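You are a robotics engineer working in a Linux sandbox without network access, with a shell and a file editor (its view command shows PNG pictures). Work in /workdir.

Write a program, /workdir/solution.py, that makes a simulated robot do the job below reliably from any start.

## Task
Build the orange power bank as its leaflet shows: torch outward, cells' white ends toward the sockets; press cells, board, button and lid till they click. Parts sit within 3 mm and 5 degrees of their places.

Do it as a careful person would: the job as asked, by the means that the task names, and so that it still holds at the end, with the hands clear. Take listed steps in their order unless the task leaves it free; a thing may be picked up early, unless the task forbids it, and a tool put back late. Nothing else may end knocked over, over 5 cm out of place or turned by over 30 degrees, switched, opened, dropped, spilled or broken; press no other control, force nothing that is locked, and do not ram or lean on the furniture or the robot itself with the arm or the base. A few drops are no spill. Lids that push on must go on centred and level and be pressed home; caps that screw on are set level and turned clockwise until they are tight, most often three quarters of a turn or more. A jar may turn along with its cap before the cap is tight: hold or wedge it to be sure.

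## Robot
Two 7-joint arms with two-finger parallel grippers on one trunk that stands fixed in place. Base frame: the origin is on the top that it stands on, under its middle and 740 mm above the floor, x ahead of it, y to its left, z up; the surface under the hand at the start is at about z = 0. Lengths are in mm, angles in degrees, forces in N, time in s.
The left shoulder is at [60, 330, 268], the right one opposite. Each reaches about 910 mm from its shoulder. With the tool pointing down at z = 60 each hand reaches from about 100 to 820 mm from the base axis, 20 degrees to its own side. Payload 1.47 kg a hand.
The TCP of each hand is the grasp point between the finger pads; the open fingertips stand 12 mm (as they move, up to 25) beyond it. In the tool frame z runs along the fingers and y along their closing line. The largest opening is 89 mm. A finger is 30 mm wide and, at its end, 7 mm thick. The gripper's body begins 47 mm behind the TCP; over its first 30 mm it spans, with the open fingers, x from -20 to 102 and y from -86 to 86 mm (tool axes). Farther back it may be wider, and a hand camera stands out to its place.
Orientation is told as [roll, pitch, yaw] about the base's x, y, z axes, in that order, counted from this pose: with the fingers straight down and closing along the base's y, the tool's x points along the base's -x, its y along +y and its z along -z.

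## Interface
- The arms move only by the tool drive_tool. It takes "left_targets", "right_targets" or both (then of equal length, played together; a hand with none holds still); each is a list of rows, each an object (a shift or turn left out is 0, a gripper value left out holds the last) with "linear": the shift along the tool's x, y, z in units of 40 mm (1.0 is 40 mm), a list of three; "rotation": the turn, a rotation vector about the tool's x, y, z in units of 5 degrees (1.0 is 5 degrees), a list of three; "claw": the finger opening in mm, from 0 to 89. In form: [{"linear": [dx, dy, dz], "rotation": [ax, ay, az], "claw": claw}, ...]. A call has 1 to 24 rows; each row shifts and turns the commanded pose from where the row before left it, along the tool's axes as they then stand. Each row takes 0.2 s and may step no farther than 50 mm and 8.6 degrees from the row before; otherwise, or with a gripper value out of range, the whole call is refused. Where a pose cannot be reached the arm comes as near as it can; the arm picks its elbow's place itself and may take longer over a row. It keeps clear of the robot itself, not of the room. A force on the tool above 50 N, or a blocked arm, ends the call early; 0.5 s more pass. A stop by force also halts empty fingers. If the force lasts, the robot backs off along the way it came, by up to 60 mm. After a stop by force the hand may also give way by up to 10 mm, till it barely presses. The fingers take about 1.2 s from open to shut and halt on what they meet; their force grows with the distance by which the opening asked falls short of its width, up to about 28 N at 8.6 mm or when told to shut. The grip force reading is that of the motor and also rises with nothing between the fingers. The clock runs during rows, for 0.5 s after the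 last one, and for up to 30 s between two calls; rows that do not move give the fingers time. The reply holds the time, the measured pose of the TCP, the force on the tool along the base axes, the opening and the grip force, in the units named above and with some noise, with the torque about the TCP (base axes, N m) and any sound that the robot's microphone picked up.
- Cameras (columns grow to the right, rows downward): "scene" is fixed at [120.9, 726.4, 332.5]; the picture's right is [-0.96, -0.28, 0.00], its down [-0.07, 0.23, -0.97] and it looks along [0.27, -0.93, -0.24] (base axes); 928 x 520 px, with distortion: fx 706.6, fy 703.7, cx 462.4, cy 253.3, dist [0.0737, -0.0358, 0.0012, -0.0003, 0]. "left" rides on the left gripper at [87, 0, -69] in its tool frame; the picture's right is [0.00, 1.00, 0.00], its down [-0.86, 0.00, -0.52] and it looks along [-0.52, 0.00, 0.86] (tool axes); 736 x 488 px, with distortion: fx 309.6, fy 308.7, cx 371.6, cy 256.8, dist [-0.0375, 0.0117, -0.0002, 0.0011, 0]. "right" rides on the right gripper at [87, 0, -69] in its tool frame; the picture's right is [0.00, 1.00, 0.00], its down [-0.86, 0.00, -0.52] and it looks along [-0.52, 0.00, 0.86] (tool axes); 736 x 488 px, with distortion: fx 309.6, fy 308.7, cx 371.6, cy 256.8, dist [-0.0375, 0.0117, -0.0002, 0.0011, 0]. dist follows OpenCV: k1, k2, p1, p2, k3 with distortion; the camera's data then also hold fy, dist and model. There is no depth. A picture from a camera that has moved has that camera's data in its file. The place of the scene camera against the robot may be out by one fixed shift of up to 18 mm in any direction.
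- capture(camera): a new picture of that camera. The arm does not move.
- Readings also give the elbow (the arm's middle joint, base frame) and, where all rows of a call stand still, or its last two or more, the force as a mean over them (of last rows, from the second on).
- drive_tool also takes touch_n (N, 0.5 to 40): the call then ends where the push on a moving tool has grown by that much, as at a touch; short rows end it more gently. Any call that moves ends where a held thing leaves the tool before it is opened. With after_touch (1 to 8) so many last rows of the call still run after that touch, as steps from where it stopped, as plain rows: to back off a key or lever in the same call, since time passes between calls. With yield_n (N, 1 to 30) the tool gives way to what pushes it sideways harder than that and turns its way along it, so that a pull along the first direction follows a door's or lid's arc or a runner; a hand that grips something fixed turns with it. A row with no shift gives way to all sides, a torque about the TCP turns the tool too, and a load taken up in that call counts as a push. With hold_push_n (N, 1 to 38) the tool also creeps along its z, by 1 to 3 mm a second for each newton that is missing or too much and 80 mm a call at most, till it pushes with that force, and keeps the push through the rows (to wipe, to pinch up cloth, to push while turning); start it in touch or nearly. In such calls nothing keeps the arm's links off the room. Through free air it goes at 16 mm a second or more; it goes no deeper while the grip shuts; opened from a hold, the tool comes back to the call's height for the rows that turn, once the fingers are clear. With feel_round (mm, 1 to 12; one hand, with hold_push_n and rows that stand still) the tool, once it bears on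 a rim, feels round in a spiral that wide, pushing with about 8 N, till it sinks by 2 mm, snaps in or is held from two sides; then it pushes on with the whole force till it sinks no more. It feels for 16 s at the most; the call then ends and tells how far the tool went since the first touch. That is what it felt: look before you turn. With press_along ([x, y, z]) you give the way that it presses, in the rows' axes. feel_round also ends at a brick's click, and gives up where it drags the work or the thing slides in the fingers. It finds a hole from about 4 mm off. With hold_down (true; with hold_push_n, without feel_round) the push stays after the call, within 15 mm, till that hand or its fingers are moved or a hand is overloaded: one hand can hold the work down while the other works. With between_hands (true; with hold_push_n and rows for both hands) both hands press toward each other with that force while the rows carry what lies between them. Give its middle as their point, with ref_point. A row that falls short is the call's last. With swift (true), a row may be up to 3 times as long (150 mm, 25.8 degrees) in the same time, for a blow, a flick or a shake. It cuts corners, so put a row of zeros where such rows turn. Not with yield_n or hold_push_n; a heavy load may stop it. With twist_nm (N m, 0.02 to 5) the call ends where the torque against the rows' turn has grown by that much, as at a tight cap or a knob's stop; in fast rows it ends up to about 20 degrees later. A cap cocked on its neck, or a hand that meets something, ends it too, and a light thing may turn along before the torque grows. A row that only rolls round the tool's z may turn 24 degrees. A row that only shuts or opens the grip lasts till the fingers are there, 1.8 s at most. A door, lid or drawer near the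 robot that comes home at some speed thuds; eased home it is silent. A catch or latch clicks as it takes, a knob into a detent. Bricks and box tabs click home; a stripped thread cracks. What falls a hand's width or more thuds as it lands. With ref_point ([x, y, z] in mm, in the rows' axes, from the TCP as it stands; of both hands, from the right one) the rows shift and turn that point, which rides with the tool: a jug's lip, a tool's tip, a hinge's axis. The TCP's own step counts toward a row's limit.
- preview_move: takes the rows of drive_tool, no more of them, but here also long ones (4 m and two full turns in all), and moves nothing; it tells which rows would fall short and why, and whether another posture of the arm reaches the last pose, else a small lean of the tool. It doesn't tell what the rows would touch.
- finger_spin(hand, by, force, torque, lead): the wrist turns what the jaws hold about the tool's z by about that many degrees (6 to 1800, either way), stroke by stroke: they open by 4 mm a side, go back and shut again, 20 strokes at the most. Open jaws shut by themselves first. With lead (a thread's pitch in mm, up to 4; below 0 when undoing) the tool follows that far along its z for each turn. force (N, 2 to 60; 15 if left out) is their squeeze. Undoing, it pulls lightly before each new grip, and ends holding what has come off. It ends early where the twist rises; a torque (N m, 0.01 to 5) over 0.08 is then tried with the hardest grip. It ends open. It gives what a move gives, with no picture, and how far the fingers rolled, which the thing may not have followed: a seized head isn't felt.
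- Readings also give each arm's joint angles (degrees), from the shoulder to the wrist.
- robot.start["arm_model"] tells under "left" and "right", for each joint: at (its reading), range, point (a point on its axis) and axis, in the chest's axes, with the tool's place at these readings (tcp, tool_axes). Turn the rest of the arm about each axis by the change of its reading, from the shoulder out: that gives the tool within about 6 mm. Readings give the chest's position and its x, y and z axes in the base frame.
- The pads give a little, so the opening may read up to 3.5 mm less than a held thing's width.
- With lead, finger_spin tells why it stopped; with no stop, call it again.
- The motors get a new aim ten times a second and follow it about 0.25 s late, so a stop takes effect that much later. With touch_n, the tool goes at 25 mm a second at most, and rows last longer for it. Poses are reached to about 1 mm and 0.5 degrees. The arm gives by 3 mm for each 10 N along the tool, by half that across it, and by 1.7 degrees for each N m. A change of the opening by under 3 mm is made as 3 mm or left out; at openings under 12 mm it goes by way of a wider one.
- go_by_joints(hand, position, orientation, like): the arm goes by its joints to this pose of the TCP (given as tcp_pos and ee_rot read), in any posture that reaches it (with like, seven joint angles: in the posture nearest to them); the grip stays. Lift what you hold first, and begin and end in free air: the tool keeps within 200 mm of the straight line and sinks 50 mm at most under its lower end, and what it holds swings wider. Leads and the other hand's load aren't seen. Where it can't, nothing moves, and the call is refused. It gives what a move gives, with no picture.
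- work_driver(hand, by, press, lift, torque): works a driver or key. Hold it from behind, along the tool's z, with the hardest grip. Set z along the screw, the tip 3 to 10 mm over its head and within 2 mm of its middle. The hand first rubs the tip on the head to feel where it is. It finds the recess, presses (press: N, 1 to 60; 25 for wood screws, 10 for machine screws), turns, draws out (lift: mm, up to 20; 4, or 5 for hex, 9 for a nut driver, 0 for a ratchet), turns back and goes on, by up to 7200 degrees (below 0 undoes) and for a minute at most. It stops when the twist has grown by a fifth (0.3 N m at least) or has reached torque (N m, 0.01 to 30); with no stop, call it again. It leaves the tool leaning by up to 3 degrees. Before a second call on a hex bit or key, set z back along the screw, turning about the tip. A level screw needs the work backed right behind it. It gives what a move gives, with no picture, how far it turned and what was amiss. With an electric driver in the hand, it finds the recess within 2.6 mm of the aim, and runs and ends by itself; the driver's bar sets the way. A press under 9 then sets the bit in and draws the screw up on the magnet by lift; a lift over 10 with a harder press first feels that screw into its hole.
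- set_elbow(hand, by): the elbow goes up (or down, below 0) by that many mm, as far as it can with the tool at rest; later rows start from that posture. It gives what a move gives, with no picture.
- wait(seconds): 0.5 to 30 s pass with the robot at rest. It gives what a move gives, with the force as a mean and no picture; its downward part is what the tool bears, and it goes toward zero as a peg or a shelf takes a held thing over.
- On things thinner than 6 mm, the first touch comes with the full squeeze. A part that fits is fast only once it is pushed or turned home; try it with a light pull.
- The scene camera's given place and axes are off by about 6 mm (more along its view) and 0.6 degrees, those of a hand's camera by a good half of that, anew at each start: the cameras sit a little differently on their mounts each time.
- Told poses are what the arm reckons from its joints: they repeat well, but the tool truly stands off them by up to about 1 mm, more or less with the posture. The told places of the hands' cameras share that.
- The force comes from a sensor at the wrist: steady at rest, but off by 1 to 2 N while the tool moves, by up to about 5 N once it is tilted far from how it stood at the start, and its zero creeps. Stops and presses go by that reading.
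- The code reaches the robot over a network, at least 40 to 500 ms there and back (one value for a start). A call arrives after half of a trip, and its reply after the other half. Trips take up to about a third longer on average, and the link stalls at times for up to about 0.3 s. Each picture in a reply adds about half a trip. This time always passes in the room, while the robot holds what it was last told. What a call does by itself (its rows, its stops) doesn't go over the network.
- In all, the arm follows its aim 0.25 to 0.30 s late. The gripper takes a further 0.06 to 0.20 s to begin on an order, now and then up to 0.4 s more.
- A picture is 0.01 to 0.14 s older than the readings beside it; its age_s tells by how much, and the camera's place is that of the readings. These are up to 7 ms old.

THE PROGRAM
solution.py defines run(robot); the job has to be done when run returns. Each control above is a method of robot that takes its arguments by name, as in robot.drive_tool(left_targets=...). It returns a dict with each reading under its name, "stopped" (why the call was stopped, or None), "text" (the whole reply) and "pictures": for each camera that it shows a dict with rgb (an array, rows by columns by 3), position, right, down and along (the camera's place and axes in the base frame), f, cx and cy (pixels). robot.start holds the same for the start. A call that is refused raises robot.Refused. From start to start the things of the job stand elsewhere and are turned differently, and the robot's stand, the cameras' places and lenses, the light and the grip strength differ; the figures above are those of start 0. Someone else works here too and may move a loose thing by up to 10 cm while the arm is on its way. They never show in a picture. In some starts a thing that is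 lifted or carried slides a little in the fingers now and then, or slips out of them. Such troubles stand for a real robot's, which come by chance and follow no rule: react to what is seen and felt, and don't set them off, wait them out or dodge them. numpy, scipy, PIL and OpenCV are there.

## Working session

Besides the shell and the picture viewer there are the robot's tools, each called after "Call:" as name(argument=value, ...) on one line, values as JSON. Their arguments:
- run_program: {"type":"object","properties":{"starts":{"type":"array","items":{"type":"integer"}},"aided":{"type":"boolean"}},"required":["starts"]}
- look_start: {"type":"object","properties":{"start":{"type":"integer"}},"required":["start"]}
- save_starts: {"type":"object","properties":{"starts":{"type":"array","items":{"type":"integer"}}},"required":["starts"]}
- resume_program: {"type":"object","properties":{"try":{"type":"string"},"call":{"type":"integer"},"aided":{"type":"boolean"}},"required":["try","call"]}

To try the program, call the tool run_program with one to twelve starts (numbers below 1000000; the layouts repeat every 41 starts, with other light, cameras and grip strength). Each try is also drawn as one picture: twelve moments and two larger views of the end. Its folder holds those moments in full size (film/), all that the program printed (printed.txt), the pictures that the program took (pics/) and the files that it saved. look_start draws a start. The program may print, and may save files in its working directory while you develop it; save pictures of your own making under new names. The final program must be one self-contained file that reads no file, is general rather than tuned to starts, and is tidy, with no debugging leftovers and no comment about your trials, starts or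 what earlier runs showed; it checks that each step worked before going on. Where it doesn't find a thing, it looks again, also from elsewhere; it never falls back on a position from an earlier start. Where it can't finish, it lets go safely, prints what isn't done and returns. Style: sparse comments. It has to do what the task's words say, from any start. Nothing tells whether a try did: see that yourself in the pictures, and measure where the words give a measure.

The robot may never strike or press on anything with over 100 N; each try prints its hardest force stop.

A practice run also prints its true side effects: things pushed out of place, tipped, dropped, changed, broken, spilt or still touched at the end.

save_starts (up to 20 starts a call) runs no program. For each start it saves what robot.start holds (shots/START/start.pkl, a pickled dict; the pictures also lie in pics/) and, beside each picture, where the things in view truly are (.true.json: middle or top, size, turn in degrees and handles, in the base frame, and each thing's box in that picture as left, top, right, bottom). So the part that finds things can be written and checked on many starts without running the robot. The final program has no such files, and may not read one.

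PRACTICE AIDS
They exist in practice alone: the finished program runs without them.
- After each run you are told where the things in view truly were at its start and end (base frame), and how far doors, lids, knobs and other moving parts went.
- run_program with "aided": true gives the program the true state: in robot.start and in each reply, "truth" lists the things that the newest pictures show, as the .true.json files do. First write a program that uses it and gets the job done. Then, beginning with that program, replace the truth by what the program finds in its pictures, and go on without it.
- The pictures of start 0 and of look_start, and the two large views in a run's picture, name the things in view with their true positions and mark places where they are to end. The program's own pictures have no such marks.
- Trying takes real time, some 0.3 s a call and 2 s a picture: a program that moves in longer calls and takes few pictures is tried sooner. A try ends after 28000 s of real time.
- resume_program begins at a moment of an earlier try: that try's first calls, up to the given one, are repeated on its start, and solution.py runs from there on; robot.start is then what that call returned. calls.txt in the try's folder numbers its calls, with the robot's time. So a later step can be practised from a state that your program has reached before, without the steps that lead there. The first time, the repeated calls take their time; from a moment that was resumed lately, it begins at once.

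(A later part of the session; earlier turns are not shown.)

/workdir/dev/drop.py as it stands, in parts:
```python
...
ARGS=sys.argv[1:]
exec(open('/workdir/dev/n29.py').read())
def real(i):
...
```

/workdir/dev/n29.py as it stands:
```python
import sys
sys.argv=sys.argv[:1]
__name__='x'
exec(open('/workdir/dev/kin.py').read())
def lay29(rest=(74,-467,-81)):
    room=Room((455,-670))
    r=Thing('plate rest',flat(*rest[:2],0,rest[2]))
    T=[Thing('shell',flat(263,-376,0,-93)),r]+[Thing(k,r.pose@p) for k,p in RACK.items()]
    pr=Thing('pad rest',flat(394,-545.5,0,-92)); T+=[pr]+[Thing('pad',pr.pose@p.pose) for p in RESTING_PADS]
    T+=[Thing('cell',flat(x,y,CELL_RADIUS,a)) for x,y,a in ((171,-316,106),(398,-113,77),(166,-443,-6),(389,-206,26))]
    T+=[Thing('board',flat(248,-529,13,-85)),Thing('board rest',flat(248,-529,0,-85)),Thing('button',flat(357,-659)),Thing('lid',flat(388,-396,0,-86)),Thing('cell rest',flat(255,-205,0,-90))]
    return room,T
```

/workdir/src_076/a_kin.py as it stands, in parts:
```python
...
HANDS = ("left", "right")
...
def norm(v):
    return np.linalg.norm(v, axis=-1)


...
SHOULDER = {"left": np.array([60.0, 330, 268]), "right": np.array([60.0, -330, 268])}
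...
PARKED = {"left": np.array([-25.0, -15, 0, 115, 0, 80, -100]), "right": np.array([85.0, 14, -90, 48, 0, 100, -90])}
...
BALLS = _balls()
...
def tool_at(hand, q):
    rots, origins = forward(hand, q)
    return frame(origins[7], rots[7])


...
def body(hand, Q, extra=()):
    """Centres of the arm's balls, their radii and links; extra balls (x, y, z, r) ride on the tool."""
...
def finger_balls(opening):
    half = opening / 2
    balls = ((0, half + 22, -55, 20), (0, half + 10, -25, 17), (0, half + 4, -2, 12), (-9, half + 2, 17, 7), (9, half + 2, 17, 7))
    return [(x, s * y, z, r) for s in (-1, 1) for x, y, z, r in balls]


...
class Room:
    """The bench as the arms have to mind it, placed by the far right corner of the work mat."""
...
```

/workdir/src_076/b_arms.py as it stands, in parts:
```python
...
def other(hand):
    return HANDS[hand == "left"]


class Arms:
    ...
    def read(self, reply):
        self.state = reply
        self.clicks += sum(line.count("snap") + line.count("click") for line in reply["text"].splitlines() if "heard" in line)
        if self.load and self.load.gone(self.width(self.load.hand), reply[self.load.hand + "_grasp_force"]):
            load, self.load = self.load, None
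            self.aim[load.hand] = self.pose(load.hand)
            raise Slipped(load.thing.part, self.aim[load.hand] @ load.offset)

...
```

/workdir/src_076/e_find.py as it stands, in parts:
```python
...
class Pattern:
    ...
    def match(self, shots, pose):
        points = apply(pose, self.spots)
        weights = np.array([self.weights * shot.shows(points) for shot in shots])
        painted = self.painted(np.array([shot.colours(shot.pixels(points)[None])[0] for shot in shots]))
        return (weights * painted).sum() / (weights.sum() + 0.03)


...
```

```bash
cd /workdir; for r in 081_start239 081_start251; do echo == $r; grep -E '^(>>|ODD)' runs/$r/log.txt | grep -v -E "would fall short|TRUE|paint|lens|relay none|relay up none" | cut -c1-170 | head -120; done
```

```text
== 081_start239
>> #17 calibrated left 0.96 [ 1.1  -0.25  3.95 -0.2   0.15  0.14]
>> #28 stock 3 1 {}
>> #28 plan board left cost 51 price 0 [ 361.02 -247.6 ] lift 0.0
>> #37 sight board [ 0.09 -0.02 -0.87 -0.   -0.   -0.19] 0.89 | true-fit [ 0.  -0.3  0.9] 0 tilt 0
>> #37 way board 1.74 []
>> #40 shut board [ 0.41  0.3  -0.22  0.1  -0.1   0.17] (31.5, 25.9, array([0.1, 0. , 0.3])) 
ODD #48 drive_tool left ['heard: thud']
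>> #49 DROP [ 306. -138.  145.] [([271.0, -125.0, 4.0], 0), ([361.0, -247.0, 7.0], 0)]
>> #49 again the board slipped out of the fingers
>> #71 stock 5 1 {}
>> #71 plan board left cost 24 price 0 [ 271.18 -124.49] lift 0.0
>> #84 sight board [-0.07 -0.13 -0.56 -0.06 -0.26 -0.08] 0.93 | true-fit [-0.2 -0.4  0.5] 0 tilt 0
>> #84 way board 1.89 []
>> #87 shut board [ 0.04 -0.07 -0.58 -0.11  0.07  0.07] (31.5, 24.3, array([0.1, 0.2, 0.3])) 
ODD #95 drive_tool left ['heard: thud']
>> #96 DROP [ 304. -138.  145.] [([311.0, -135.0, 4.0], 180), ([361.0, -247.0, 7.0], 0)]
>> #96 again the board slipped out of the fingers
>> #117 stock 5 1 {}
>> #117 plan relay left cost 41 price 0 [ 310.2  -134.64] lift 0.0
>> #130 sight prone board [-0.71 -0.2  -1.5   0.59  3.03  0.04] 0.86 | true-fit [ 1.4 -0.3  0.4] -0 tilt 180
>> #130 way prone board 1.85 [np.float64(0.1)]
>> #130 again the board lies the other way round
>> #130 plan relay left cost 32 price 0 [ 311.09 -135.13] lift 0.0
>> #142 sight prone board [-0.05 -0.02 -0.01  0.17  1.28  0.07] 0.96 | true-fit [-0.1  0.1  0.5] 180 tilt 180
>> #142 way prone board 1.95 [np.float64(-0.08)]
>> #145 table prone board [-0.54  0.44  3.25  0.1   0.1   0.14] [0.2 0.8 0.6] 
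>> #147 shut prone board [-0.32  0.48  1.95  0.1   0.1   0.14] (38.9, 27.3, array([0. , 0.8, 2.4])) 
>> #160 down prone board [-0.81 -0.23 -1.4   0.1   0.1   0.02] -4 
>> #163 plan relay up left cost 332 price 187 [ 305. -138.] lift 0.0
>> #173 sight prone board [ 0.22 -0.03 -0.83  0.   -0.    0.13] 0.99 | true-fit [0.8 0.  0.8] -180 tilt 180
>> #173 way prone board 1.97 [np.float64(-0.13)]
>> #176 table prone board [-0.46  0.11  0.39 -0.06  0.   -0.03] [-0.1  0.9  0.2] 
>> #178 shut prone board [-0.19 -0.12 -0.12 -0.14 -0.    0.03] (38.9, 23.3, array([0.4, 0.1, 1.5])) 
>> #186 down prone board [ 4.08 -0.15  2.7  -0.03 -0.1  -0.12] -4 
>> #189 plan board left cost 45 price 0 [ 319.93 -136.5 ] lift 0.0
>> #200 sight board [ 1.02 -0.1   0.27  0.    0.   -2.85] 0.34 | true-fit [11.1  0.5 -0.3] -1 tilt 0
>> #200 way board 0.81 []
>> #200 again the board is not where it was
>> #217 stock 5 1 {}
>> #217 plan board left cost 47 price 0 [ 329.57 -136.01] lift 0.0
>> #230 sight board [ 0.15  0.13 -0.79 -0.46 -0.38 -0.11] 0.94 | true-fit [0.6 0.2 0.5] 0 tilt 0
>> #230 way board 2.03 [np.float64(-1.17)]
>> #233 shut board [ 0.08  0.17 -0.41 -0.1   0.18 -0.06] (31.3, 22.4, array([0.2, 0.7, 0.3])) 
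>> #240 load board [ 0.57 -0.   -1.73 -0.    0.18  0.01] 0.9 | true-fit [-0.4 -0.1  1.2] 0 tilt 1
>> #240 shell  [-0.22 -0.39  0.3   0.   -0.01 -0.11] 0.93 | true-fit [ 0.5  0.5 -0.6] 0 tilt 0
>> #243 shell  [ 0.01  0.06 -0.03  0.   -0.01  0.03] 0.93 | true-fit [ 0.5  0.4 -0.6] 0 tilt 0
>> #245 down board [ 0.03 -0.33 -2.12  0.1  -0.1  -0.24] -1.5 
>> #251 shell  [-0.23  0.01  0.07  0.   -0.   -0.04] 0.94 | true-fit [ 0.7  0.4 -0.7] 0 tilt 0
>> #251 check board [ 0.33  0.28  0.38 -0.17 -0.14  0.61] 0.96 | true-fit [-0.8  0.1  0.9] -0 tilt 0
>> #256 touch board [-0.14 -0.17 -1.62  0.1  -0.1  -0.18] [0.2 0.6 0.2] 
>> #262 pressed board [-0.2  -0.58 -0.12  0.5  -0.5  -0.18] (array([-3.9,  6.1, 24.8]), True) 
== 081_start251
>> #17 calibrated left 0.98 [ 4.98  2.09 -1.45  0.06  0.15  0.1 ]
>> #32 calibrated right 1.0 [-3.23 -0.1   3.68 -0.23  0.24  0.22]
>> #47 stock 5 1 {}
>> #47 plan board right cost 97 price 0 [ 335.04 -545.3 ] lift 0.0
>> #56 sight board [ 0.49 -0.57 -1.22  0.   -0.   -0.23] 0.92 | true-fit [0.5 0.8 1.3] -0 tilt 0
>> #56 way board 2.01 [np.float64(-0.96)]
>> #59 shut board [ 0.05 -0.26 -0.21  0.    0.1  -0.08] (31.6, 23.0, array([-0.1, -0.2,  0.6])) 
ODD #67 drive_tool right ['heard: thud']
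>> #68 DROP [ 230. -420.  145.] [([144.0, -298.0, 4.0], 180), ([335.0, -545.0, 7.0], 0)]
>> #68 again the board slipped out of the fingers
>> #96 stock 7 1 {}
>> #96 plan relay right cost 208 price 80 [ 144.11 -296.27] lift 0.0
>> #106 again no clear way for the right arm
>> #106 plan relay right cost 251 price 140 [ 144.11 -296.27] lift 0.0
>> #113 again no clear way for the right arm
>> #113 plan relay left cost 219 price 80 [ 144.11 -296.27] lift 0.0
>> #129 again no clear way for the left arm
>> #129 plan relay left cost 257 price 140 [ 144.11 -296.27] lift 0.0
>> #143 again no clear way for the left arm
>> #143 again the board cannot be brought to its place
>> #176 stock 7 1 {}
>> #176 plan shell to 294 -399 150 right cost 44 price 18 [ 214.64 -419.06] lift 0.0
>> #185 sight shell [-0.05 -0.49  0.17 -0.   -0.   -0.12] 0.92 | true-fit [ 0.1 -0.3 -0.3] -0 tilt 0
>> #188 shut shell [-0.25  0.11  0.12 -0.1  -0.1   0.03] (46.4, 27.4, array([ 0.1, -0.3,  0.2])) 
>> #195 down shell [-0.39  0.06 -0.29 -0.07 -0.2   0.15] -4 
>> #198 plan relay left cost 213 price 80 [ 143.75 -296.56] lift 0.0
>> #214 again no clear way for the left arm
>> #214 plan relay right cost 239 price 80 [ 143.75 -296.56] lift 0.0
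>> #232 again no clear way for the right arm
>> #232 plan relay right cost 257 price 140 [ 143.75 -296.56] lift 0.0
>> #242 again no clear way for the right arm
>> #242 plan relay left cost 263 price 140 [ 143.75 -296.56] lift 0.0
>> #262 again no clear way for the left arm
ODD #270 drive_tool left ["left hand out of reach, approached as far as the arm can: row 1 (row 1: the arm would meet the robot's body; short by 6.0 mm and 0.0 degrees)"]
>> #270 again the board had to be pushed clear
ODD #271 drive_tool left ["left hand out of reach, approached as far as the arm can: row 1 (row 1: the arm would meet the robot's body; short by 6.0 mm and 0.0 degrees)"]
>> #301 stock 7 1 {}
>> #301 plan relay right cost 225 price 80 [ 145.29 -324.78] lift 0.0
>> #311 again no clear way for the right arm
>> #311 plan relay left cost 239 price 80 [ 145.29 -324.78] lift 0.0
>> #329 again no clear way for the left arm
>> #329 plan relay right cost 283 price 140 [ 145.29 -324.78] lift 0.0
>> #346 again no clear way for the right arm
>> #346 again the board cannot be brought to its place
>> #372 stock 7 1 {}
>> #372 plan relay right cost 225 price 80 [ 144.98 -324.84] lift 0.0
>> #380 again no clear way for the right arm
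>> #380 plan relay left cost 240 price 80 [ 144.98 -324.84] lift 0.0
>> #397 again no clear way for the left arm
>> #397 plan relay right cost 280 price 140 [ 144.98 -324.84] lift 0.0
>> #412 again no clear way for the right arm
>> #412 again the board cannot be brought to its place
>> #438 stock 7 1 {}
>> #438 plan relay right cost 226 price 80 [ 145.01 -324.79] lift 0.0
>> #446 again no clear way for the right arm
>> #446 plan relay left cost 241 price 80 [ 145.01 -324.79] lift 0.0
>> #462 again no clear way for the left arm
>> #462 plan relay right cost 284 price 140 [ 145.01 -324.79] lift 0.0
>> #478 again no clear way for the right arm
>> #478 again the board cannot be brought to its place
>> #504 stock 7 1 {}
>> #504 plan relay right cost 224 price 80 [ 144.83 -324.87] lift 0.0
>> #513 again no clear way for the right arm
>> #513 plan relay left cost 240 price 80 [ 144.83 -324.87] lift 0.0
>> #530 again no clear way for the left arm
>> #530 plan relay right cost 277 price 140 [ 144.83 -324.87] lift 0.0
>> #545 again no clear way for the right arm
>> #545 again the board cannot be brought to its place
>> #571 stock 7 1 {}
>> #571 plan relay right cost 225 price 80 [ 145.   -324.83] lift 0.0
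>> #580 again no clear way for the right arm
>> #580 plan relay left cost 240 price 80 [ 145.   -324.83] lift 0.0
>> #597 again no clear way for the left arm
>> #597 plan relay right cost 281 price 140 [ 145.   -324.83] lift 0.0
>> #611 again no clear way for the right arm
```

View /workdir/runs/081_start251/film.png

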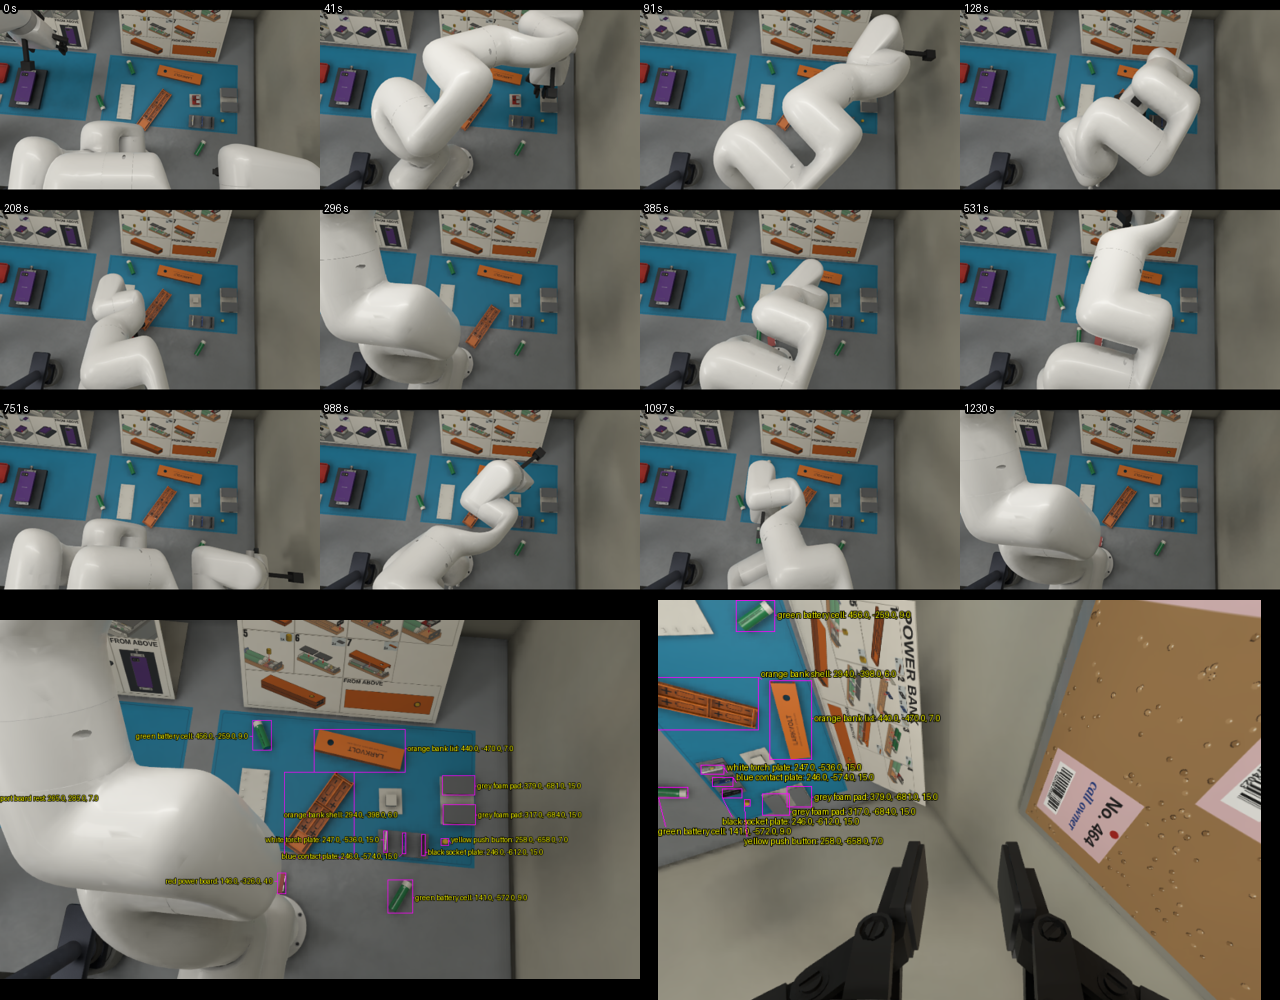

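```bash
cd /workdir && grep REFUSED runs/081_start251/log.txt | sed -E 's/([0-9]\.[0-9])[0-9]+/\1/g' | cut -c1-420 | awk '{k=$0; sub(/.*\} /,"",k); c[k]++; if(c[k]<=3) print}' | head -30; grep -n "^class Room" -A75 src/a_kin.py | cut -c1-190; grep -n "^CAPSULES" -A16 src/a_kin.py | cut -c1-200; grep -n '"arm base"\|"mast"' src/d_parts.py | cut -c1-220
```

```text
REFUSED go_by_joints {'hand': 'right', 'position': [157.2, -291.9, 72.9], 'orientation': [2.2, -29.8, -167.3], 'like': [16.7, -32.5, 2.9, 173.7, 2.5, 68.7, 4.0]} it found no way there; nothing moved
REFUSED go_by_joints {'hand': 'right', 'position': [157.2, -291.9, 72.9], 'orientation': [2.2, -29.8, -167.3], 'like': [16.7, -32.5, 2.9, 173.7, 2.5, 68.7, 4.0]} it found no way there; nothing moved
REFUSED go_by_joints {'hand': 'right', 'position': [157.2, -291.9, 72.9], 'orientation': [2.2, -29.8, -167.3], 'like': [16.7, -32.5, 2.9, 173.7, 2.5, 68.7, 4.0]} it found no way there; nothing moved
233:class Room:
234-    """The bench as the arms have to mind it, placed by the far right corner of the work mat."""
235-
236-    MAST = np.array([(0, 0, z, 20 + z / 60) for z in range(120, 900, 30)] + [(0, 0, 25, 52), (0, 0, 62, 42), (0, 0, 900, 100)]
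237-                    + [(x, y, 97, 15) for x in range(-100, 60, 26) for y in (-13, 13)], float)
238-
239-    def __init__(self, corner):
240-        self.front, self.mat_right = corner
241-        self.wall = self.mat_right - 73
242-        self.left = self.mat_right + 690
243-
244-    def clearance(self, hand, Q, other_q, extra=()):
245-        P, radii, links = body(hand, Q, extra)
246-        x, y, z = P[..., 0], P[..., 1], P[..., 2]
247-        leaflet = np.maximum(0.87 * (self.front + 14 - x) + 0.49 * z, z - 268)
248-        neighbours = np.maximum(self.left - y, z - 70)
249-        room = np.minimum.reduce([y - self.wall, leaflet, self.front + 230 - x, neighbours]) - radii - 14 * (links < 7)
250-        arm = (links > 1) & (np.arange(len(links)) < len(BALLS))
251-        worst = np.minimum(room[:, links > 1].min(1), (z - radii - 12 * (links < 7))[:, arm].min(1) - 10)
252-        other = HANDS[hand == "left"]
253-        fixed, fixed_radii = self.MAST[:, :3], self.MAST[:, 3]
254-        if other_q is not None:
255-            O, other_radii, _ = body(other, other_q, finger_balls(89))
256-            fixed, fixed_radii = np.vstack([fixed, O[0]]), np.r_[fixed_radii, other_radii]
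257-        moving = links > 1
258-        radii = radii + 7 * (links < 7) * moving
259-        worst = np.minimum(worst, gaps(P[:, moving], radii[moving], fixed, fixed_radii).min((1, 2)) - 2)
260-        near, far = links < 3, links > 4
261-        worst = np.minimum(worst, gaps(P[:, far], radii[far], P[:, near], radii[near]).min((1, 2)) - 3)
262-        near, far = (links == 3) | (links == 4), links == 7
263-        return np.minimum(worst, gaps(P[:, far], radii[far], P[:, near], radii[near]).min((1, 2)) + 7)
264-
265-
266-def strain(Q):
267-    """How awkward postures are: near limits, near singular, wrist turned over, elbow low or shoulder turned backward."""
268-    edge = np.minimum(Q - LIMITS[:, 0], LIMITS[:, 1] - Q)
269-    return (2 * np.clip(14 - edge, 0, None).sum(-1) + 2 * np.clip(30 - np.abs(Q[..., 5]), 0, None)
270-            + 2 * np.clip(45 - Q[..., 3], 0, None) + 0.25 * np.abs(Q[..., 4]) + 0.05 * np.abs(Q[..., 2])
271-            + 0.5 * np.clip(np.abs(Q[..., 1]) - 60, 0, None) + np.clip(-90 - Q[..., 0], 0, None))
272-
273-
274-def choose_posture(room, hand, poses, other_q, extra=(), near=None, step=2.0):
275-    """Best (cost, joint sets) for a chain of poses, the later ones reached by straight rows."""
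276-    Q = postures(hand, poses[0], step)
277-    if not len(Q):
278-        return np.inf, None
279-    chain, cost, alive = [], np.zeros(len(Q)), np.ones(len(Q), bool)
280-    if near is not None:
281-        cost += 0.12 * norm((Q - near) * JOINT_WEIGHT)
282-    for T in poses:
283-        if chain:
284-            Q, alive = follow(hand, Q, T)
285-        gap = room.clearance(hand, Q, other_q, extra)
286-        cost = cost + (strain(Q) + 0.06 * np.clip(45 - gap, 0, None) ** 2) / len(poses)
287-        alive &= (gap > 5) & (Q[:, 3] > 39)
288-        if not alive.any():
289-            return np.inf, None
290-        chain, cost, Q = [c[alive] for c in chain + [Q]], cost[alive], Q[alive]
291-    best = np.argmin(cost)
292-    return cost[best], [c[best] for c in chain]
293-
294-
295-def lowest(hand, Q, extra):
296-    centres, radii, links = body(hand, Q, extra)
297-    return (centres[..., 2] - radii)[:, links == 7].min(1)
298-
299-
300-def shortest_way(nodes, surcharge):
301-    """The cheapest chain from the first node to the second; a stretch is priced only when its turn comes."""
302-    N = np.array(nodes)
303-    length = norm((N[:, None] - N) * JOINT_WEIGHT) + 12
304-    done, heap, checks = {}, [(0.0, 0.0, 0, None, True)], 0
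305-    while heap and 1 not in done and checks < 1500:
306-        _, cost, i, parent, checked = heapq.heappop(heap)
307-        if i in done:
308-            continue
122:CAPSULES = [
123-    (0, (0, 0, -240), (0, 0, -130), 60), (0, (0, 0, -100), (0, 0, -90), 54), (1, (0, 0, -60), (0, 0, -5), 46), (1, (0, -5, 0), (0, 80, 0), 47),
124-    (2, (0, 82, 0), (0, 82, 110), 46), (2, (0, 60, 112), (0, 0, 112), 47), (2, (0, 0, 140), (0, 0, 170), 44),
125-    (3, (0, 0, 190), (30, 15, 260), 42), (3, (52, 15, 293), (52, -85, 293), 45),
126-    (4, (0, -85, 0), (-77, -85, 70), 43), (4, (-77, -60, 70), (-77, 0, 70), 42), (4, (-77, 0, 100), (-77, 0, 170), 40),
127-    (5, (0, 0, -150), (0, -55, -80), 36), (5, (0, -62, -50), (0, -62, 0), 36),
128-    (6, (0, -40, 0), (0, 15, 0), 38), (6, (-25, 0, 5), (-76, 0, -5), 41), (6, (-76, 0, 20), (-76, 0, 90), 40),
129-    (7, (0, -22, -125), (0, -22, -85), 35), (7, (0, 22, -125), (0, 22, -85), 35), (7, (0, -48, -75), (0, 48, -75), 22),
130-    (7, (87, 0, -72), (87, 0, -72), 21), (7, (40, 0, -112), (70, 0, -88), 10), (7, (-42, 0, -115), (-42, 0, -115), 24)]
131-
132-
133-def _balls():
134-    rows = []
135-    for link, a, b, radius in CAPSULES:
136-        count = 1 + int(np.ceil(norm(np.subtract(b, a)) / 32))
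137-        rows += [(link, *p, radius) for p in np.linspace(a, b, count)]
138-    return np.array(rows)
81:    "arm base": Shape([drum(65, (0, 14), 2, "white"), drum(54, (0, 300), 2, "white")], 50.0),
82:    "mast": Shape([drum(54, (0, 70), 2, "grey")], 50.0),
213:FIXTURES = [Thing("mast", flat(0, 0))] + [Thing("arm base", flat(*SHOULDER[hand][:2])) for hand in HANDS]
```

```bash
cd /workdir && cat > /tmp/l.py <<'E'
exec(open('/workdir/dev/n29.py').read())
import re,glob
room=Room((505,-720))
def parts(hand,q,w=14):
    Q=np.array([q],float); P,radii,links=body(hand,Q,finger_balls(w)); P=P[0]
    O,orad,_=body(other(hand),PARKED[other(hand)],finger_balls(89)); O=O[0]
    out={}
    def g(A,ra,B,rb):
        D=np.linalg.norm(A[:,None]-B,axis=2)-ra[:,None]-rb; i,j=np.unravel_index(D.argmin(),D.shape); return round(D[i,j]),i,j
    far=links>4; near=links<3; d,i,j=g(P[far],radii[far],P[near],radii[near]); out['self']=(d,int(links[far][i]),int(links[near][j]),P[far][i].round())
    mv=links>1; d,i,j=g(P[mv],radii[mv],O,orad); out['other']=(d,int(links[mv][i]),P[mv][i].round())
    return out
seen=collections.Counter()
for l in open('/workdir/runs/081_start251/log.txt'):
    if l.startswith('REFUSED go_by'):
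        d=eval(l[l.index('{'):l.index('}')+1]); key=(d['hand'],tuple(np.round(d['like']/np.array(4.))))
        seen[key]+=1
        if seen[key]==1: print(d['hand'],np.round(d['position']),np.round(d['orientation']),np.round(d['like']),parts(d['hand'],d['like']),l[l.index('}')+1:].strip()[:30])
E
python3 /tmp/l.py | cut -c1-290 | sed 's/np.int64//g; s/array//g' | head -50; grep -n "^#9[6-9] \|^#10[0-6] " runs/081_start251/log.txt | cut -c1-260; sed -n '/^#96 /,/^#106 /p' runs/081_start251/log.txt | sed -E 's/([0-9]\.[0-9])[0-9]+/\1/g' | cut -c1-250 | uniq | head -40
```

```text
right [ 157. -292.   73.] [   2.  -30. -167.] [ 17. -33.   3. 174.   3.  69.   4.] {'self': (21, 7, 0, ([ 144., -305.,   63.])), 'other': (414, 2, ([  36., -251.,  268.]))} it found no way there; nothing
right [ 160. -292.   80.] [   3.  -30. -168.] [ 15. -34.   4. 173.   3.  71.   4.] {'self': (24, 7, 0, ([ 147., -305.,   70.])), 'other': (413, 2, ([  38., -251.,  268.]))} it found no way there; nothing
right [ 162. -293.   84.] [   3.  -29. -169.] [ 14. -35.   5. 173.   3.  71.   4.] {'self': (25, 7, 0, ([ 148., -306.,   74.])), 'other': (413, 2, ([  40., -251.,  268.]))} it found no way there; nothing
right [ 162. -293.   93.] [   3.  -29. -169.] [ 14. -36.   5. 172.   3.  74.   4.] {'self': (25, 7, 0, ([ 148., -305.,   83.])), 'other': (413, 2, ([  40., -251.,  268.]))} it found no way there; nothing
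right [ 162. -291.   72.] [-3. 45. 12.] [  86.  -30.  -75.  161.  -22.   78. -152.] {'self': (24, 7, 0, ([ 147., -304.,   66.])), 'other': (450, 7, ([ 202., -230.,  123.]))} it found no way there; nothing
right [ 164. -282.   83.] [-18.  38. -15.] [  76.  -31.  -63.  162.  -18.   77. -133.] {'self': (28, 7, 0, ([ 146., -291.,   78.])), 'other': (447, 7, ([ 216., -224.,  127.]))} it found no way there; nothing
right [ 165. -278.   87.] [-24.  34. -27.] [  71.  -31.  -58.  163.  -16.   77. -124.] {'self': (30, 7, 0, ([ 146., -285.,   82.])), 'other': (434, 7, ([ 147., -236.,  190.]))} it found no way there; nothing
right [ 166. -277.   89.] [-26.  31. -33.] [  68.  -31.  -55.  163.  -15.   77. -119.] {'self': (31, 7, 0, ([ 146., -283.,   84.])), 'other': (426, 7, ([ 148., -228.,  190.]))} it found no way there; nothing
right [ 164. -281.   89.] [-18.  39. -15.] [  75.  -32.  -62.  162.  -18.   79. -133.] {'self': (28, 7, 0, ([ 146., -290.,   84.])), 'other': (445, 7, ([ 216., -224.,  133.]))} it found no way there; nothing
right [ 165. -279.   93.] [-21.  36. -21.] [  71.  -31.  -57.  162.  -16.   79. -129.] {'self': (29, 7, 0, ([ 146., -287.,   88.])), 'other': (440, 7, ([ 146., -244.,  199.]))} it found no way there; nothing
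right [ 165. -283.   85.] [-15.  40.  -9.] [  77.  -31.  -64.  162.  -18.   79. -139.] {'self': (27, 7, 0, ([ 147., -293.,   80.])), 'other': (445, 7, ([ 213., -224.,  131.]))} it found no way there; nothing
right [ 165. -280.   91.] [-20.  37. -18.] [  72.  -31.  -58.  162.  -16.   79. -132.] {'self': (29, 7, 0, ([ 147., -289.,   87.])), 'other': (444, 7, ([ 218., -223.,  135.]))} it found no way there; nothing
right [ 164. -284.   84.] [-13.  41.  -6.] [  77.  -30.  -64.  162.  -18.   78. -141.] {'self': (27, 7, 0, ([ 147., -295.,   79.])), 'other': (445, 7, ([ 212., -225.,  131.]))} it found no way there; nothing
right [ 165. -281.   89.] [-18.  39. -15.] [  73.  -30.  -59.  162.  -16.   79. -135.] {'self': (28, 7, 0, ([ 146., -290.,   84.])), 'other': (444, 7, ([ 216., -223.,  134.]))} it found no way there; nothing
right [ 165. -280.   92.] [-20.  37. -19.] [  71.  -30.  -57.  162.  -15.   79. -132.] {'self': (29, 7, 0, ([ 146., -288.,   87.])), 'other': (444, 7, ([ 146., -248.,  198.]))} it found no way there; nothing
right [ 164. -282.   94.] [-15.  40. -10.] [  73.  -31.  -59.  162.  -16.   80. -138.] {'self': (28, 7, 0, ([ 146., -292.,   89.])), 'other': (442, 7, ([ 214., -223.,  140.]))} it found no way there; nothing
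left [ 157. -292.   73.] [   2.  -30. -167.] [42. 50. 40. 88.  1. 51. 84.] {'self': (239, 5, 2, ([257., -59., 372.])), 'other': (21, 7, ([ 144., -305.,   63.]))} it found no way there; nothing
left [ 158. -292.   98.] [   2.  -30. -167.] [42. 47. 40. 87.  2. 54. 84.] {'self': (240, 5, 2, ([255., -56., 392.])), 'other': (22, 7, ([ 145., -305.,   88.]))} it found no way there; nothing
left [ 158. -292.  104.] [   2.  -30. -167.] [42. 46. 40. 87.  3. 55. 84.] {'self': (240, 5, 2, ([254., -56., 397.])), 'other': (22, 7, ([ 145., -305.,   94.]))} it found no way there; nothing
left [ 162. -291.   72.] [-3. 45. 12.] [  34.   59.   48.   84.    5.   56. -104.] {'self': (242, 5, 2, ([308., -46., 334.])), 'other': (24, 7, ([ 147., -304.,   66.]))} it found no way there; nothing
left [ 165. -291.   72.] [-2. 45. 14.] [  33.   60.   50.   84.    3.   55. -101.] {'self': (243, 5, 2, ([312., -45., 332.])), 'other': (26, 7, ([ 154., -292.,  184.]))} it found no way there; nothing
left [ 164. -292.   97.] [-2. 45. 13.] [  32.   57.   51.   84.    5.   57. -101.] {'self': (243, 5, 2, ([309., -42., 352.])), 'other': (26, 7, ([ 149., -305.,   92.]))} it found no way there; nothing
left [ 164. -291.   87.] [-2. 45. 13.] [  32.   58.   50.   84.    4.   56. -102.] {'self': (242, 5, 2, ([310., -43., 345.])), 'other': (25, 7, ([ 148., -305.,   82.]))} it found no way there; nothing
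left [ 162. -291.   96.] [-3. 45. 12.] [  33.   57.   50.   84.    6.   57. -103.] {'self': (242, 5, 2, ([307., -43., 353.])), 'other': (24, 7, ([ 147., -304.,   91.]))} it found no way there; nothing
left [ 157. -292.   73.] [   4.  -29. -168.] [41. 49. 42. 90. -1. 49. 84.] {'self': (237, 5, 2, ([257., -56., 372.])), 'other': (20, 7, ([ 143., -305.,   64.]))} it found no way there; nothing
left [ 162. -289.   73.] [   4.  -29. -169.] [42. 48. 39. 90.  1. 49. 82.] {'self': (237, 5, 2, ([255., -55., 375.])), 'other': (26, 7, ([ 148., -302.,   63.]))} it found no way there; nothing
left [ 157. -292.   99.] [   4.  -29. -168.] [41. 47. 42. 89.  0. 52. 85.] {'self': (238, 5, 2, ([255., -52., 391.])), 'other': (20, 7, ([ 143., -305.,   89.]))} it found no way there; nothing
left [ 158. -293.   95.] [   4.  -29. -168.] [41. 47. 42. 89.  0. 52. 84.] {'self': (238, 5, 2, ([255., -54., 389.])), 'other': (20, 7, ([ 144., -306.,   85.]))} it found no way there; nothing
right [ 157. -292.   73.] [   4.  -29. -168.] [ 21. -33.  -1. 174.   0.  69.   8.] {'self': (20, 7, 0, ([ 143., -305.,   64.])), 'other': (417, 2, ([  30., -254.,  268.]))} it found no way there; nothing
right [ 161. -289.   77.] [   3.  -29. -167.] [ 22. -33.  -2. 173.  -0.  69.   7.] {'self': (26, 7, 0, ([ 148., -302.,   67.])), 'other': (417, 2, ([  29., -254.,  268.]))} it found no way there; nothing
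right [ 160. -290.   82.] [   3.  -29. -168.] [ 22. -34.  -2. 173.  -0.  71.   8.] {'self': (24, 7, 0, ([ 146., -303.,   72.])), 'other': (417, 2, ([  29., -254.,  268.]))} it found no way there; nothing
right [ 160. -290.   87.] [   3.  -29. -168.] [ 22. -35.  -2. 173.  -0.  72.   8.] {'self': (24, 7, 0, ([ 146., -303.,   77.])), 'other': (417, 2, ([  29., -254.,  268.]))} it found no way there; nothing
right [ 161. -289.  100.] [   3.  -29. -167.] [ 22. -38.  -2. 171.  -0.  76.   8.] {'self': (25, 7, 0, ([ 147., -302.,   90.])), 'other': (417, 2, ([  29., -254.,  268.]))} it found no way there; nothing
right [ 162. -291.   72.] [-5. 44. 10.] [  85.  -29.  -72.  161.  -21.   77. -152.] {'self': (23, 7, 0, ([ 146., -304.,   67.])), 'other': (449, 7, ([ 201., -229.,  123.]))} it found no way there; nothing
right [ 162. -277.   89.] [-30.  28. -38.] [  69.  -31.  -54.  164.  -15.   77. -112.] {'self': (28, 7, 0, ([ 142., -282.,   84.])), 'other': (418, 7, ([ 147., -219.,  185.]))} it found no way there; nothing
right [ 162. -279.   85.] [-26.  33. -28.] [  72.  -30.  -57.  163.  -16.   77. -123.] {'self': (27, 7, 0, ([ 143., -286.,   81.])), 'other': (432, 7, ([ 144., -234.,  187.]))} it found no way there; nothing
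right [ 163. -275.   91.] [-31.  25. -43.] [  65.  -30.  -50.  164.  -14.   77. -108.] {'self': (30, 7, 0, ([ 142., -279.,   86.])), 'other': (411, 7, ([ 150., -212.,  183.]))} it found no way there; nothing
right [ 162. -280.   84.] [-24.  35. -24.] [  73.  -29.  -59.  163.  -16.   77. -127.] {'self': (26, 7, 0, ([ 143., -288.,   80.])), 'other': (438, 7, ([ 143., -241.,  188.]))} it found no way there; nothing
right [ 163. -277.   89.] [-29.  28. -38.] [  67.  -30.  -52.  164.  -14.   77. -114.] {'self': (29, 7, 0, ([ 143., -282.,   85.])), 'other': (418, 7, ([ 147., -220.,  186.]))} it found no way there; nothing
right [ 163. -275.   92.] [-32.  24. -44.] [  64.  -30.  -49.  164.  -13.   77. -108.] {'self': (30, 7, 0, ([ 142., -279.,   86.])), 'other': (410, 7, ([ 150., -210.,  183.]))} it found no way there; nothing
right [ 164. -290.   73.] [-5. 44.  9.] [  83.  -27.  -70.  161.  -19.   77. -153.] {'self': (26, 7, 0, ([ 148., -303.,   67.])), 'other': (448, 7, ([ 203., -228.,  123.]))} it found no way there; nothing
left [ 162. -291.   72.] [-5. 44. 10.] [  32.   59.   50.   86.    4.   54. -104.] {'self': (241, 5, 2, ([309., -43., 333.])), 'other': (23, 7, ([ 146., -304.,   67.]))} it found no way there; nothing
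left [ 163. -289.   72.] [-4. 44. 11.] [  32.   59.   50.   86.    4.   54. -104.] {'self': (241, 5, 2, ([309., -42., 334.])), 'other': (26, 7, ([ 148., -303.,   66.]))} it found no way there; nothing
left [ 162. -291.   97.] [-5. 44. 10.] [  32.   57.   51.   86.    5.   56. -103.] {'self': (241, 5, 2, ([307., -40., 353.])), 'other': (24, 7, ([ 147., -305.,   92.]))} it found no way there; nothing
right [ 159. -326.   73.] [ -2. -30. 179.] [ -0. -33.  -1. 174.   1.  69.   0.] {'self': (16, 7, 0, ([ 143., -334.,   62.])), 'other': (404, 2, ([  15., -248.,  337.]))} it found no way there; nothing
right [ 167. -330.   73.] [ -1. -29. 177.] [ -3. -33.  -1. 174.   1.  68.  -0.] {'self': (24, 7, 0, ([ 150., -338.,   62.])), 'other': (402, 2, ([   4., -245.,  360.]))} it found no way there; nothing
right [ 165. -329.   79.] [ -1. -29. 177.] [ -2. -34.  -1. 174.   1.  70.   0.] {'self': (23, 7, 0, ([ 149., -337.,   68.])), 'other': (403, 2, ([  16., -247.,  336.]))} it found no way there; nothing
right [ 167. -329.   80.] [ -1. -29. 177.] [ -2. -35.  -1. 173.   1.  71.   0.] {'self': (24, 7, 0, ([ 150., -337.,   70.])), 'other': (402, 2, ([  17., -246.,  336.]))} it found no way there; nothing
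right [ 167. -329.   93.] [ -1. -29. 177.] [ -2. -37.  -0. 172.   2.  74.   0.] {'self': (24, 7, 0, ([ 151., -336.,   82.])), 'other': (402, 2, ([  14., -246.,  334.]))} it found no way there; nothing
left [ 159. -326.   73.] [ -2. -30. 179.] [59. 64. 29. 52.  3. 78. 72.] {'self': (261, 5, 2, ([ 248., -124.,  352.])), 'other': (16, 7, ([ 143., -334.,   62.]))} it found no way there; nothing
124:#96 capture None {'camera': 'right'}
158:#97 drive_tool right {} t=197.7 p=[395.7, -709.8, 238.3] r=[-0.2, 28.0, 90.1] F=[0.0, -0.4, -0.4] M=[0.04, 0.03, 0.0] w=36.7 g=0.0 q=[-48.5, -5.0, 6.2, 128.1, -30.5, 41.3, 68.0]
160:#98 go_by_joints right {} t=200.2 p=[354.4, -432.4, 139.9] r=[14.2, 0.4, 141.0] F=[0.2, -0.3, -0.1] M=[0.05, 0.04, 0.0] w=36.7 g=0.2 q=[-16.3, -18.9, 4.9, 151.0, -13.7, 54.9, 36.0] dq=0.4 like=[-15.9, -18.8, 4.6, 150.9, -14.0, 55.0, 36.0]
162:#99 go_by_joints right {} t=202.3 p=[267.0, -338.6, 102.0] r=[11.9, -15.8, 165.3] F=[-0.2, 0.1, -0.1] M=[0.0, -0.02, 0.01] w=36.7 g=0.1 q=[-0.2, -25.6, 4.3, 162.2, -5.2, 62.0, 19.7] dq=0.4 like=[0.2, -25.7, 3.9, 162.4, -5.6, 61.8, 20.0]
164:#100 go_by_joints right {} t=203.7 p=[213.5, -309.2, 86.6] r=[8.0, -23.2, 178.4] F=[-0.1, 0.3, -0.2] M=[-0.03, 0.01, 0.02] w=36.7 g=0.0 q=[6.8, -29.2, 5.2, 168.0, -0.5, 65.4, 11.1] dq=1.6 like=[8.3, -29.1, 3.6, 168.0, -1.3, 65.4, 11.8]
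167:#101 go_by_joints right {} t=204.9 p=[185.1, -298.2, 78.9] r=[5.6, -26.8, -174.5] F=[-0.3, 0.1, 0.4] M=[0.01, -0.05, -0.01] w=36.7 g=0.1 q=[10.7, -30.7, 5.8, 170.8, 1.8, 67.0, 7.0] dq=1.7 like=[11.8, -30.9, 4.1, 170.9, 1.0, 67.1, 7.6]
169:#102 go_by_joints right {} t=205.9 p=[171.3, -294.6, 76.2] r=[4.1, -28.2, -171.1] F=[0.0, 0.0, 0.2] M=[0.02, -0.01, 0.0] w=36.7 g=0.0 q=[12.6, -31.8, 5.9, 172.3, 3.0, 68.0, 5.1] dq=1.5 like=[13.7, -31.6, 4.4, 172.3, 2.2, 67.9, 5.5]
171:#103 go_by_joints right {} t=206.9 p=[164.0, -292.6, 74.8] r=[3.4, -29.2, -169.3] F=[0.0, 0.0, 0.3] M=[0.04, -0.02, -0.01] w=36.7 g=0.1 q=[13.6, -32.0, 6.1, 172.9, 3.6, 68.5, 4.1] dq=1.7 like=[14.7, -32.2, 4.4, 173.0, 2.8, 68.4, 4.6]
176:#104 go_by_joints right {} t=208.3 p=[163.0, -293.1, 74.4] r=[3.4, -29.2, -169.3] F=[-0.3, 0.3, 0.3] M=[-0.02, -0.05, 0.04] w=36.7 g=0.0 q=[13.6, -32.3, 6.0, 173.1, 3.6, 68.5, 4.1] dq=0.4 like=[14.0, -32.1, 5.7, 173.0, 3.5, 68.5, 4.1]
178:#105 go_by_joints right {} t=209.5 p=[163.2, -293.2, 87.4] r=[3.4, -29.2, -169.3] F=[0.1, 0.0, 0.0] M=[0.01, 0.03, -0.01] w=36.7 g=0.0 q=[13.7, -35.2, 5.8, 172.2, 3.5, 72.3, 4.0] dq=0.1 like=[13.6, -35.1, 5.8, 172.2, 3.5, 72.2, 4.0]
187:#106 go_by_joints right {} t=211.7 p=[163.3, -293.2, 99.7] r=[3.4, -29.2, -169.3] F=[-0.4, 0.1, 0.2] M=[0.0, -0.06, 0.01] w=36.7 g=0.1 q=[13.7, -37.8, 5.6, 171.2, 3.4, 75.9, 4.0] dq=0.1 like=[13.7, -37.7, 5.6, 171.2, 3.4, 75.8, 3.9]
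#96 capture None {'camera': 'right'}
   find shell 0.9 0.9 [ 280.7 -375.8    0.2]
   find shell 0.9 0.4 [ 439.9 -475.0    0.0]
   find lid 0.9 0.8 [ 440.1 -469.8   -0.  ]
   find lid 0.4 0.1 [ 333.1 -367.4    0.  ]
   find cell rest 0.9 0.9 [ 305.5 -254.4     0.0]
   find cell rest 0.7 0.3 [ 327.8 -723.1    0.0]
   find cell 0.8 0.8 [ 140.7 -569.8    8.8]
   find cell 0.8 0.9 [ 290.4 -152.4   10.0]
   find cell 0.8 0.8 [ 162.5 -245.1    9.4]
   find cell 0.7 0.7 [ 455.3  -259.0   10.1 ]
   find cell 0.4 0.1 [ 152.5 -259.0   10.2]
   find contact plate 0.8 0.6 [ 245.6 -573.2     3.9]
   find contact plate 0.4 0.6 [ 245.6 -573.2     3.9]
   confirm torch plate 0.9 0.8 [ 245.9 -535.5    3.9]
   confirm contact plate 0.7 0.6 [ 245.6 -573.2    3.8]
   confirm socket plate 0.9 0.5 [ 245.5 -610.9    3.8]
   find button 0.9 0.8 [ 257.2 -656.6   -0.0]
   find pad rest 0.9 0.8 [ 347.6 -682.3   -0.  ]
   find pad rest 0.4 0.1 [ 394.3 -735.5   -0.0]
   confirm cell rest 0.9 0.9 [ 305.5 -254.4    0.1]
   confirm plate rest 0.8 0.8 [ 245.8 -573.7    -0.1]
   confirm board rest 0.7 0.7 [ 334.5 -544.1    -0.0]
   confirm pad rest 0.8 0.8 [ 347.6 -682.2   -0.0]
   hunt prone board 0.0 0.8 [ 144.1 -296.2    0.0]
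   hunt board 0.0 0.3 [ 144.0 -296.0    6.8]
   hunt prone board 0.0 0.9 [ 144.1 -296.2    0.1]
   hunt board 0.0 0.2 [ 143.9 -298.0    5.3]
   hunt board 0.0 0.3 [ 144.0 -296.0    6.8]
   hunt prone board 0.0 0.8 [ 144.2  -296.2    0.1 ]
   hunt board 0.0 0.2 [ 145.3 -297.9    15.0]
   hunt prone board 0.0 0.1 [ 137.1 -304.8   14.0]
>> #96 stock 7 1 {}
>> #96 plan relay right cost 208 price 80 [ 144.1 -296.2] lift 0.0
#97 drive_tool right {} t=197.7 p=[395.7, -709.8, 238.3] r=[-0.2, 28.0, 90.1] F=[0.0, -0.4, -0.4] M=[0.0, 0.0, 0.0] w=36.7 g=0.0 q=[-48.5, -5.0, 6.2, 128.1, -30.5, 41.3, 68.0]
REFUSED go_by_joints {'hand': 'right', 'position': [157.2, -291.9, 72.9], 'orientation': [2.2, -29.8, -167.3], 'like': [16.7, -32.5, 2.9, 173.7, 2.5, 68.7, 4.0]} it found no way there; nothing moved
#98 go_by_joints right {} t=200.2 p=[354.4, -432.4, 139.9] r=[14.2, 0.4, 141.0] F=[0.2, -0.3, -0.1] M=[0.0, 0.0, 0.0] w=36.7 g=0.2 q=[-16.3, -18.9, 4.9, 151.0, -13.7, 54.9, 36.0] dq=0.4 like=[-15.9, -18.8, 4.6, 150.9, -14.0, 55.0, 36.0]
REFUSED go_by_joints {'hand': 'right', 'position': [157.2, -291.9, 72.9], 'orientation': [2.2, -29.8, -167.3], 'like': [16.7, -32.5, 2.9, 173.7, 2.5, 68.7, 4.0]} it found no way there; nothing moved
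#99 go_by_joints right {} t=202.3 p=[267.0, -338.6, 102.0] r=[11.9, -15.8, 165.3] F=[-0.2, 0.1, -0.1] M=[0.0, -0.0, 0.0] w=36.7 g=0.1 q=[-0.2, -25.6, 4.3, 162.2, -5.2, 62.0, 19.7] dq=0.4 like=[0.2, -25.7, 3.9, 162.4, -5.6, 61.8, 20.0]
REFUSED go_by_joints {'hand': 'right', 'position': [157.2, -291.9, 72.9], 'orientation': [2.2, -29.8, -167.3], 'like': [16.7, -32.5, 2.9, 173.7, 2.5, 68.7, 4.0]} it found no way there; nothing moved
```

```bash
cd /workdir && cat > /tmp/l.py <<'E'
exec(open('/workdir/dev/n29.py').read())
import re,glob
rows=[]
for f in sorted(glob.glob('/workdir/runs/*/log.txt')):
    w={'left':89,'right':89}
    for l in open(f):
        m=re.match(r'#\d+ (go_by_joints|drive_tool) (left|right) .* p=\[(.*?)\].* w=([\d.]+) g=.* q=\[(.*?)\]',l)
        if m:
            h=m[2]; p=np.array(eval(m[3])); w[h]=float(m[4])
            if min(norm(p[:2]-SHOULDER[k][:2]) for k in HANDS)<230: rows.append((f[14:-8],h,np.array(eval(m[5])),w[h],'meet' if "robot's body" in l else m[1][:2]))
        elif l.startswith('REFUSED go_by'):
            try: d=eval(l[l.index('{'):l.index('}')+1])
            except Exception: continue
            if 'like' in d and min(norm(np.array(d['position'][:2])-SHOULDER[k][:2]) for k in HANDS)<230: rows.append((f[14:-8],d['hand'],np.array(d['like']),w[d['hand']],'REF'))
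pickle.dump(rows,open('/tmp/rows.pkl','wb'))
out=[]
for run,h,q,w,st in rows:
    T=tool_at(h,q); k=min(HANDS,key=lambda k:norm(T[:2,3]-SHOULDER[k][:2]))
    P,r,links=body(h,q[None],finger_balls(w)); P=P[0]; s=links==7
    d=norm(P[s][:,:2]-SHOULDER[k][:2])-r[s]; nb=(BALLS[:,0]==7).sum()
    out.append((st,round(norm(T[:2,3]-SHOULDER[k][:2])),round(d[:nb].min()),round(d[nb:].min()),round(T[2,3]),round(w),h==k,run))
for st in ('go','dr','meet'):
    print(st); [print('  ',o) for o in sorted(set(o for o in out if o[0]==st),key=lambda o:min(o[2],o[3]))[:14]]
print('REF'); [print('  ',o) for o in sorted(set(o for o in out if o[0]=='REF' and min(o[2],o[3])<115),key=lambda o:-min(o[2],o[3]))[:40]]
E
python3 /tmp/l.py | sed 's/np.int64//g'; grep -n "^def finger_balls" -A6 src/a_kin.py
```

```text
go
   ('go', 97, 61, 79, 117, 0, False, '074_start179')
   ('go', 99, 61, 80, 71, 24, False, '074_start179')
   ('go', 126, 61, 103, 117, 4, False, '074_start179')
   ('go', 104, 61, 85, 119, 0, False, '059_start166')
   ('go', 106, 62, 88, 120, 0, False, '059_start166')
   ('go', 106, 62, 87, 118, 0, False, '059_start166')
   ('go', 129, 62, 115, 83, 58, False, '056_start125')
   ('go', 107, 62, 89, 120, 0, False, '059_start166')
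   ('go', 126, 62, 103, 119, 0, False, '074_start179')
   ('go', 106, 63, 87, 119, 0, False, '059_start166')
   ('go', 107, 63, 89, 117, 0, False, '059_start166')
   ('go', 126, 63, 73, 125, 32, True, '015_start13')
   ('go', 129, 63, 110, 81, 15, False, '057_start130')
   ('go', 126, 63, 73, 112, 32, True, '015_start13')
dr
   ('dr', 119, 53, 102, 88, 52, False, '040_start0')
   ('dr', 121, 56, 99, 89, 52, False, '040_start0')
   ('dr', 100, 61, 68, 82, 24, True, '057_start128')
   ('dr', 127, 61, 105, 74, 43, False, '049_start50')
   ('dr', 100, 61, 68, 40, 24, True, '057_start128')
   ('dr', 100, 62, 68, 52, 24, True, '057_start128')
   ('dr', 127, 62, 104, 117, 0, False, '074_start179')
   ('dr', 100, 62, 72, 40, 10, True, '057_start128')
   ('dr', 127, 63, 103, 86, 24, False, '044_start6')
   ('dr', 126, 63, 102, 86, 24, False, '044_start6')
   ('dr', 127, 63, 104, 88, 52, False, '040_start9')
   ('dr', 129, 64, 111, 82, 15, False, '040_start7')
   ('dr', 130, 64, 111, 82, 15, False, '038_start15')
   ('dr', 130, 64, 109, 81, 15, False, '040_start6')
meet
   ('meet', 119, 68, 81, 81, 15, True, '053_start90')
   ('meet', 111, 73, 87, 69, 46, False, '050_start9')
   ('meet', 99, 84, 76, 31, 0, False, '081_start251')
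REF
   ('REF', 171, 113, 140, 80, 2, True, '035_start3')
   ('REF', 171, 112, 140, 81, 2, True, '028_start3')
   ('REF', 171, 112, 140, 93, 2, True, '028_start3')
   ('REF', 193, 110, 139, 102, 2, True, '028_start5')
   ('REF', 184, 110, 137, 77, 18, True, '047_start3')
   ('REF', 190, 106, 151, 97, 36, True, '027_start2')
   ('REF', 190, 106, 151, 84, 36, True, '027_start2')
   ('REF', 136, 104, 110, 72, 21, True, '044_start3')
   ('REF', 160, 101, 128, 86, 12, True, '038_start5')
   ('REF', 158, 100, 124, 79, 32, True, '038_start5')
   ('REF', 159, 99, 128, 86, 12, True, '053_start87')
   ('REF', 159, 99, 128, 86, 12, True, '070_start169')
   ('REF', 138, 98, 110, 93, 2, False, '056_start101')
   ('REF', 158, 98, 127, 86, 12, True, '057_start128')
   ('REF', 161, 98, 120, 220, 2, False, '047_start6')
   ('REF', 137, 97, 109, 131, 3, False, '038_start19')
   ('REF', 138, 97, 110, 131, 3, False, '043_start19')
   ('REF', 149, 93, 108, 77, 18, True, '035_start3')
   ('REF', 158, 93, 102, 85, 36, True, '035_start3')
   ('REF', 109, 107, 86, 76, 37, False, '081_start251')
   ('REF', 110, 107, 86, 73, 37, False, '081_start251')
   ('REF', 107, 102, 85, 73, 37, True, '081_start251')
   ('REF', 107, 102, 85, 95, 37, True, '081_start251')
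   ('REF', 109, 105, 85, 87, 37, True, '081_start251')
   ('REF', 109, 105, 85, 73, 37, False, '081_start251')
   ('REF', 107, 102, 85, 84, 37, True, '081_start251')
   ('REF', 108, 105, 85, 84, 37, True, '081_start251')
   ('REF', 108, 104, 85, 94, 37, True, '081_start251')
   ('REF', 109, 108, 85, 76, 37, False, '081_start251')
   ('REF', 107, 103, 85, 84, 37, True, '081_start251')
   ('REF', 109, 106, 85, 77, 37, True, '081_start251')
   ('REF', 109, 105, 85, 86, 37, True, '081_start251')
   ('REF', 144, 85, 105, 80, 2, True, '038_start5')
   ('REF', 109, 105, 85, 74, 37, True, '081_start251')
   ('REF', 108, 104, 85, 96, 37, True, '081_start251')
   ('REF', 107, 103, 85, 86, 37, True, '081_start251')
   ('REF', 109, 105, 85, 96, 37, True, '081_start251')
   ('REF', 108, 103, 85, 93, 37, True, '081_start251')
   ('REF', 108, 105, 85, 87, 37, True, '081_start251')
   ('REF', 107, 103, 85, 91, 37, True, '081_start251')
222:def finger_balls(opening):
223-    half = opening / 2
224-    balls = ((0, half + 22, -55, 20), (0, half + 10, -25, 17), (0, half + 4, -2, 12), (-9, half + 2, 17, 7), (9, half + 2, 17, 7))
225-    return [(x, s * y, z, r) for s in (-1, 1) for x, y, z, r in balls]
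226-
227-
228-def gaps(a, ra, b, rb):
```

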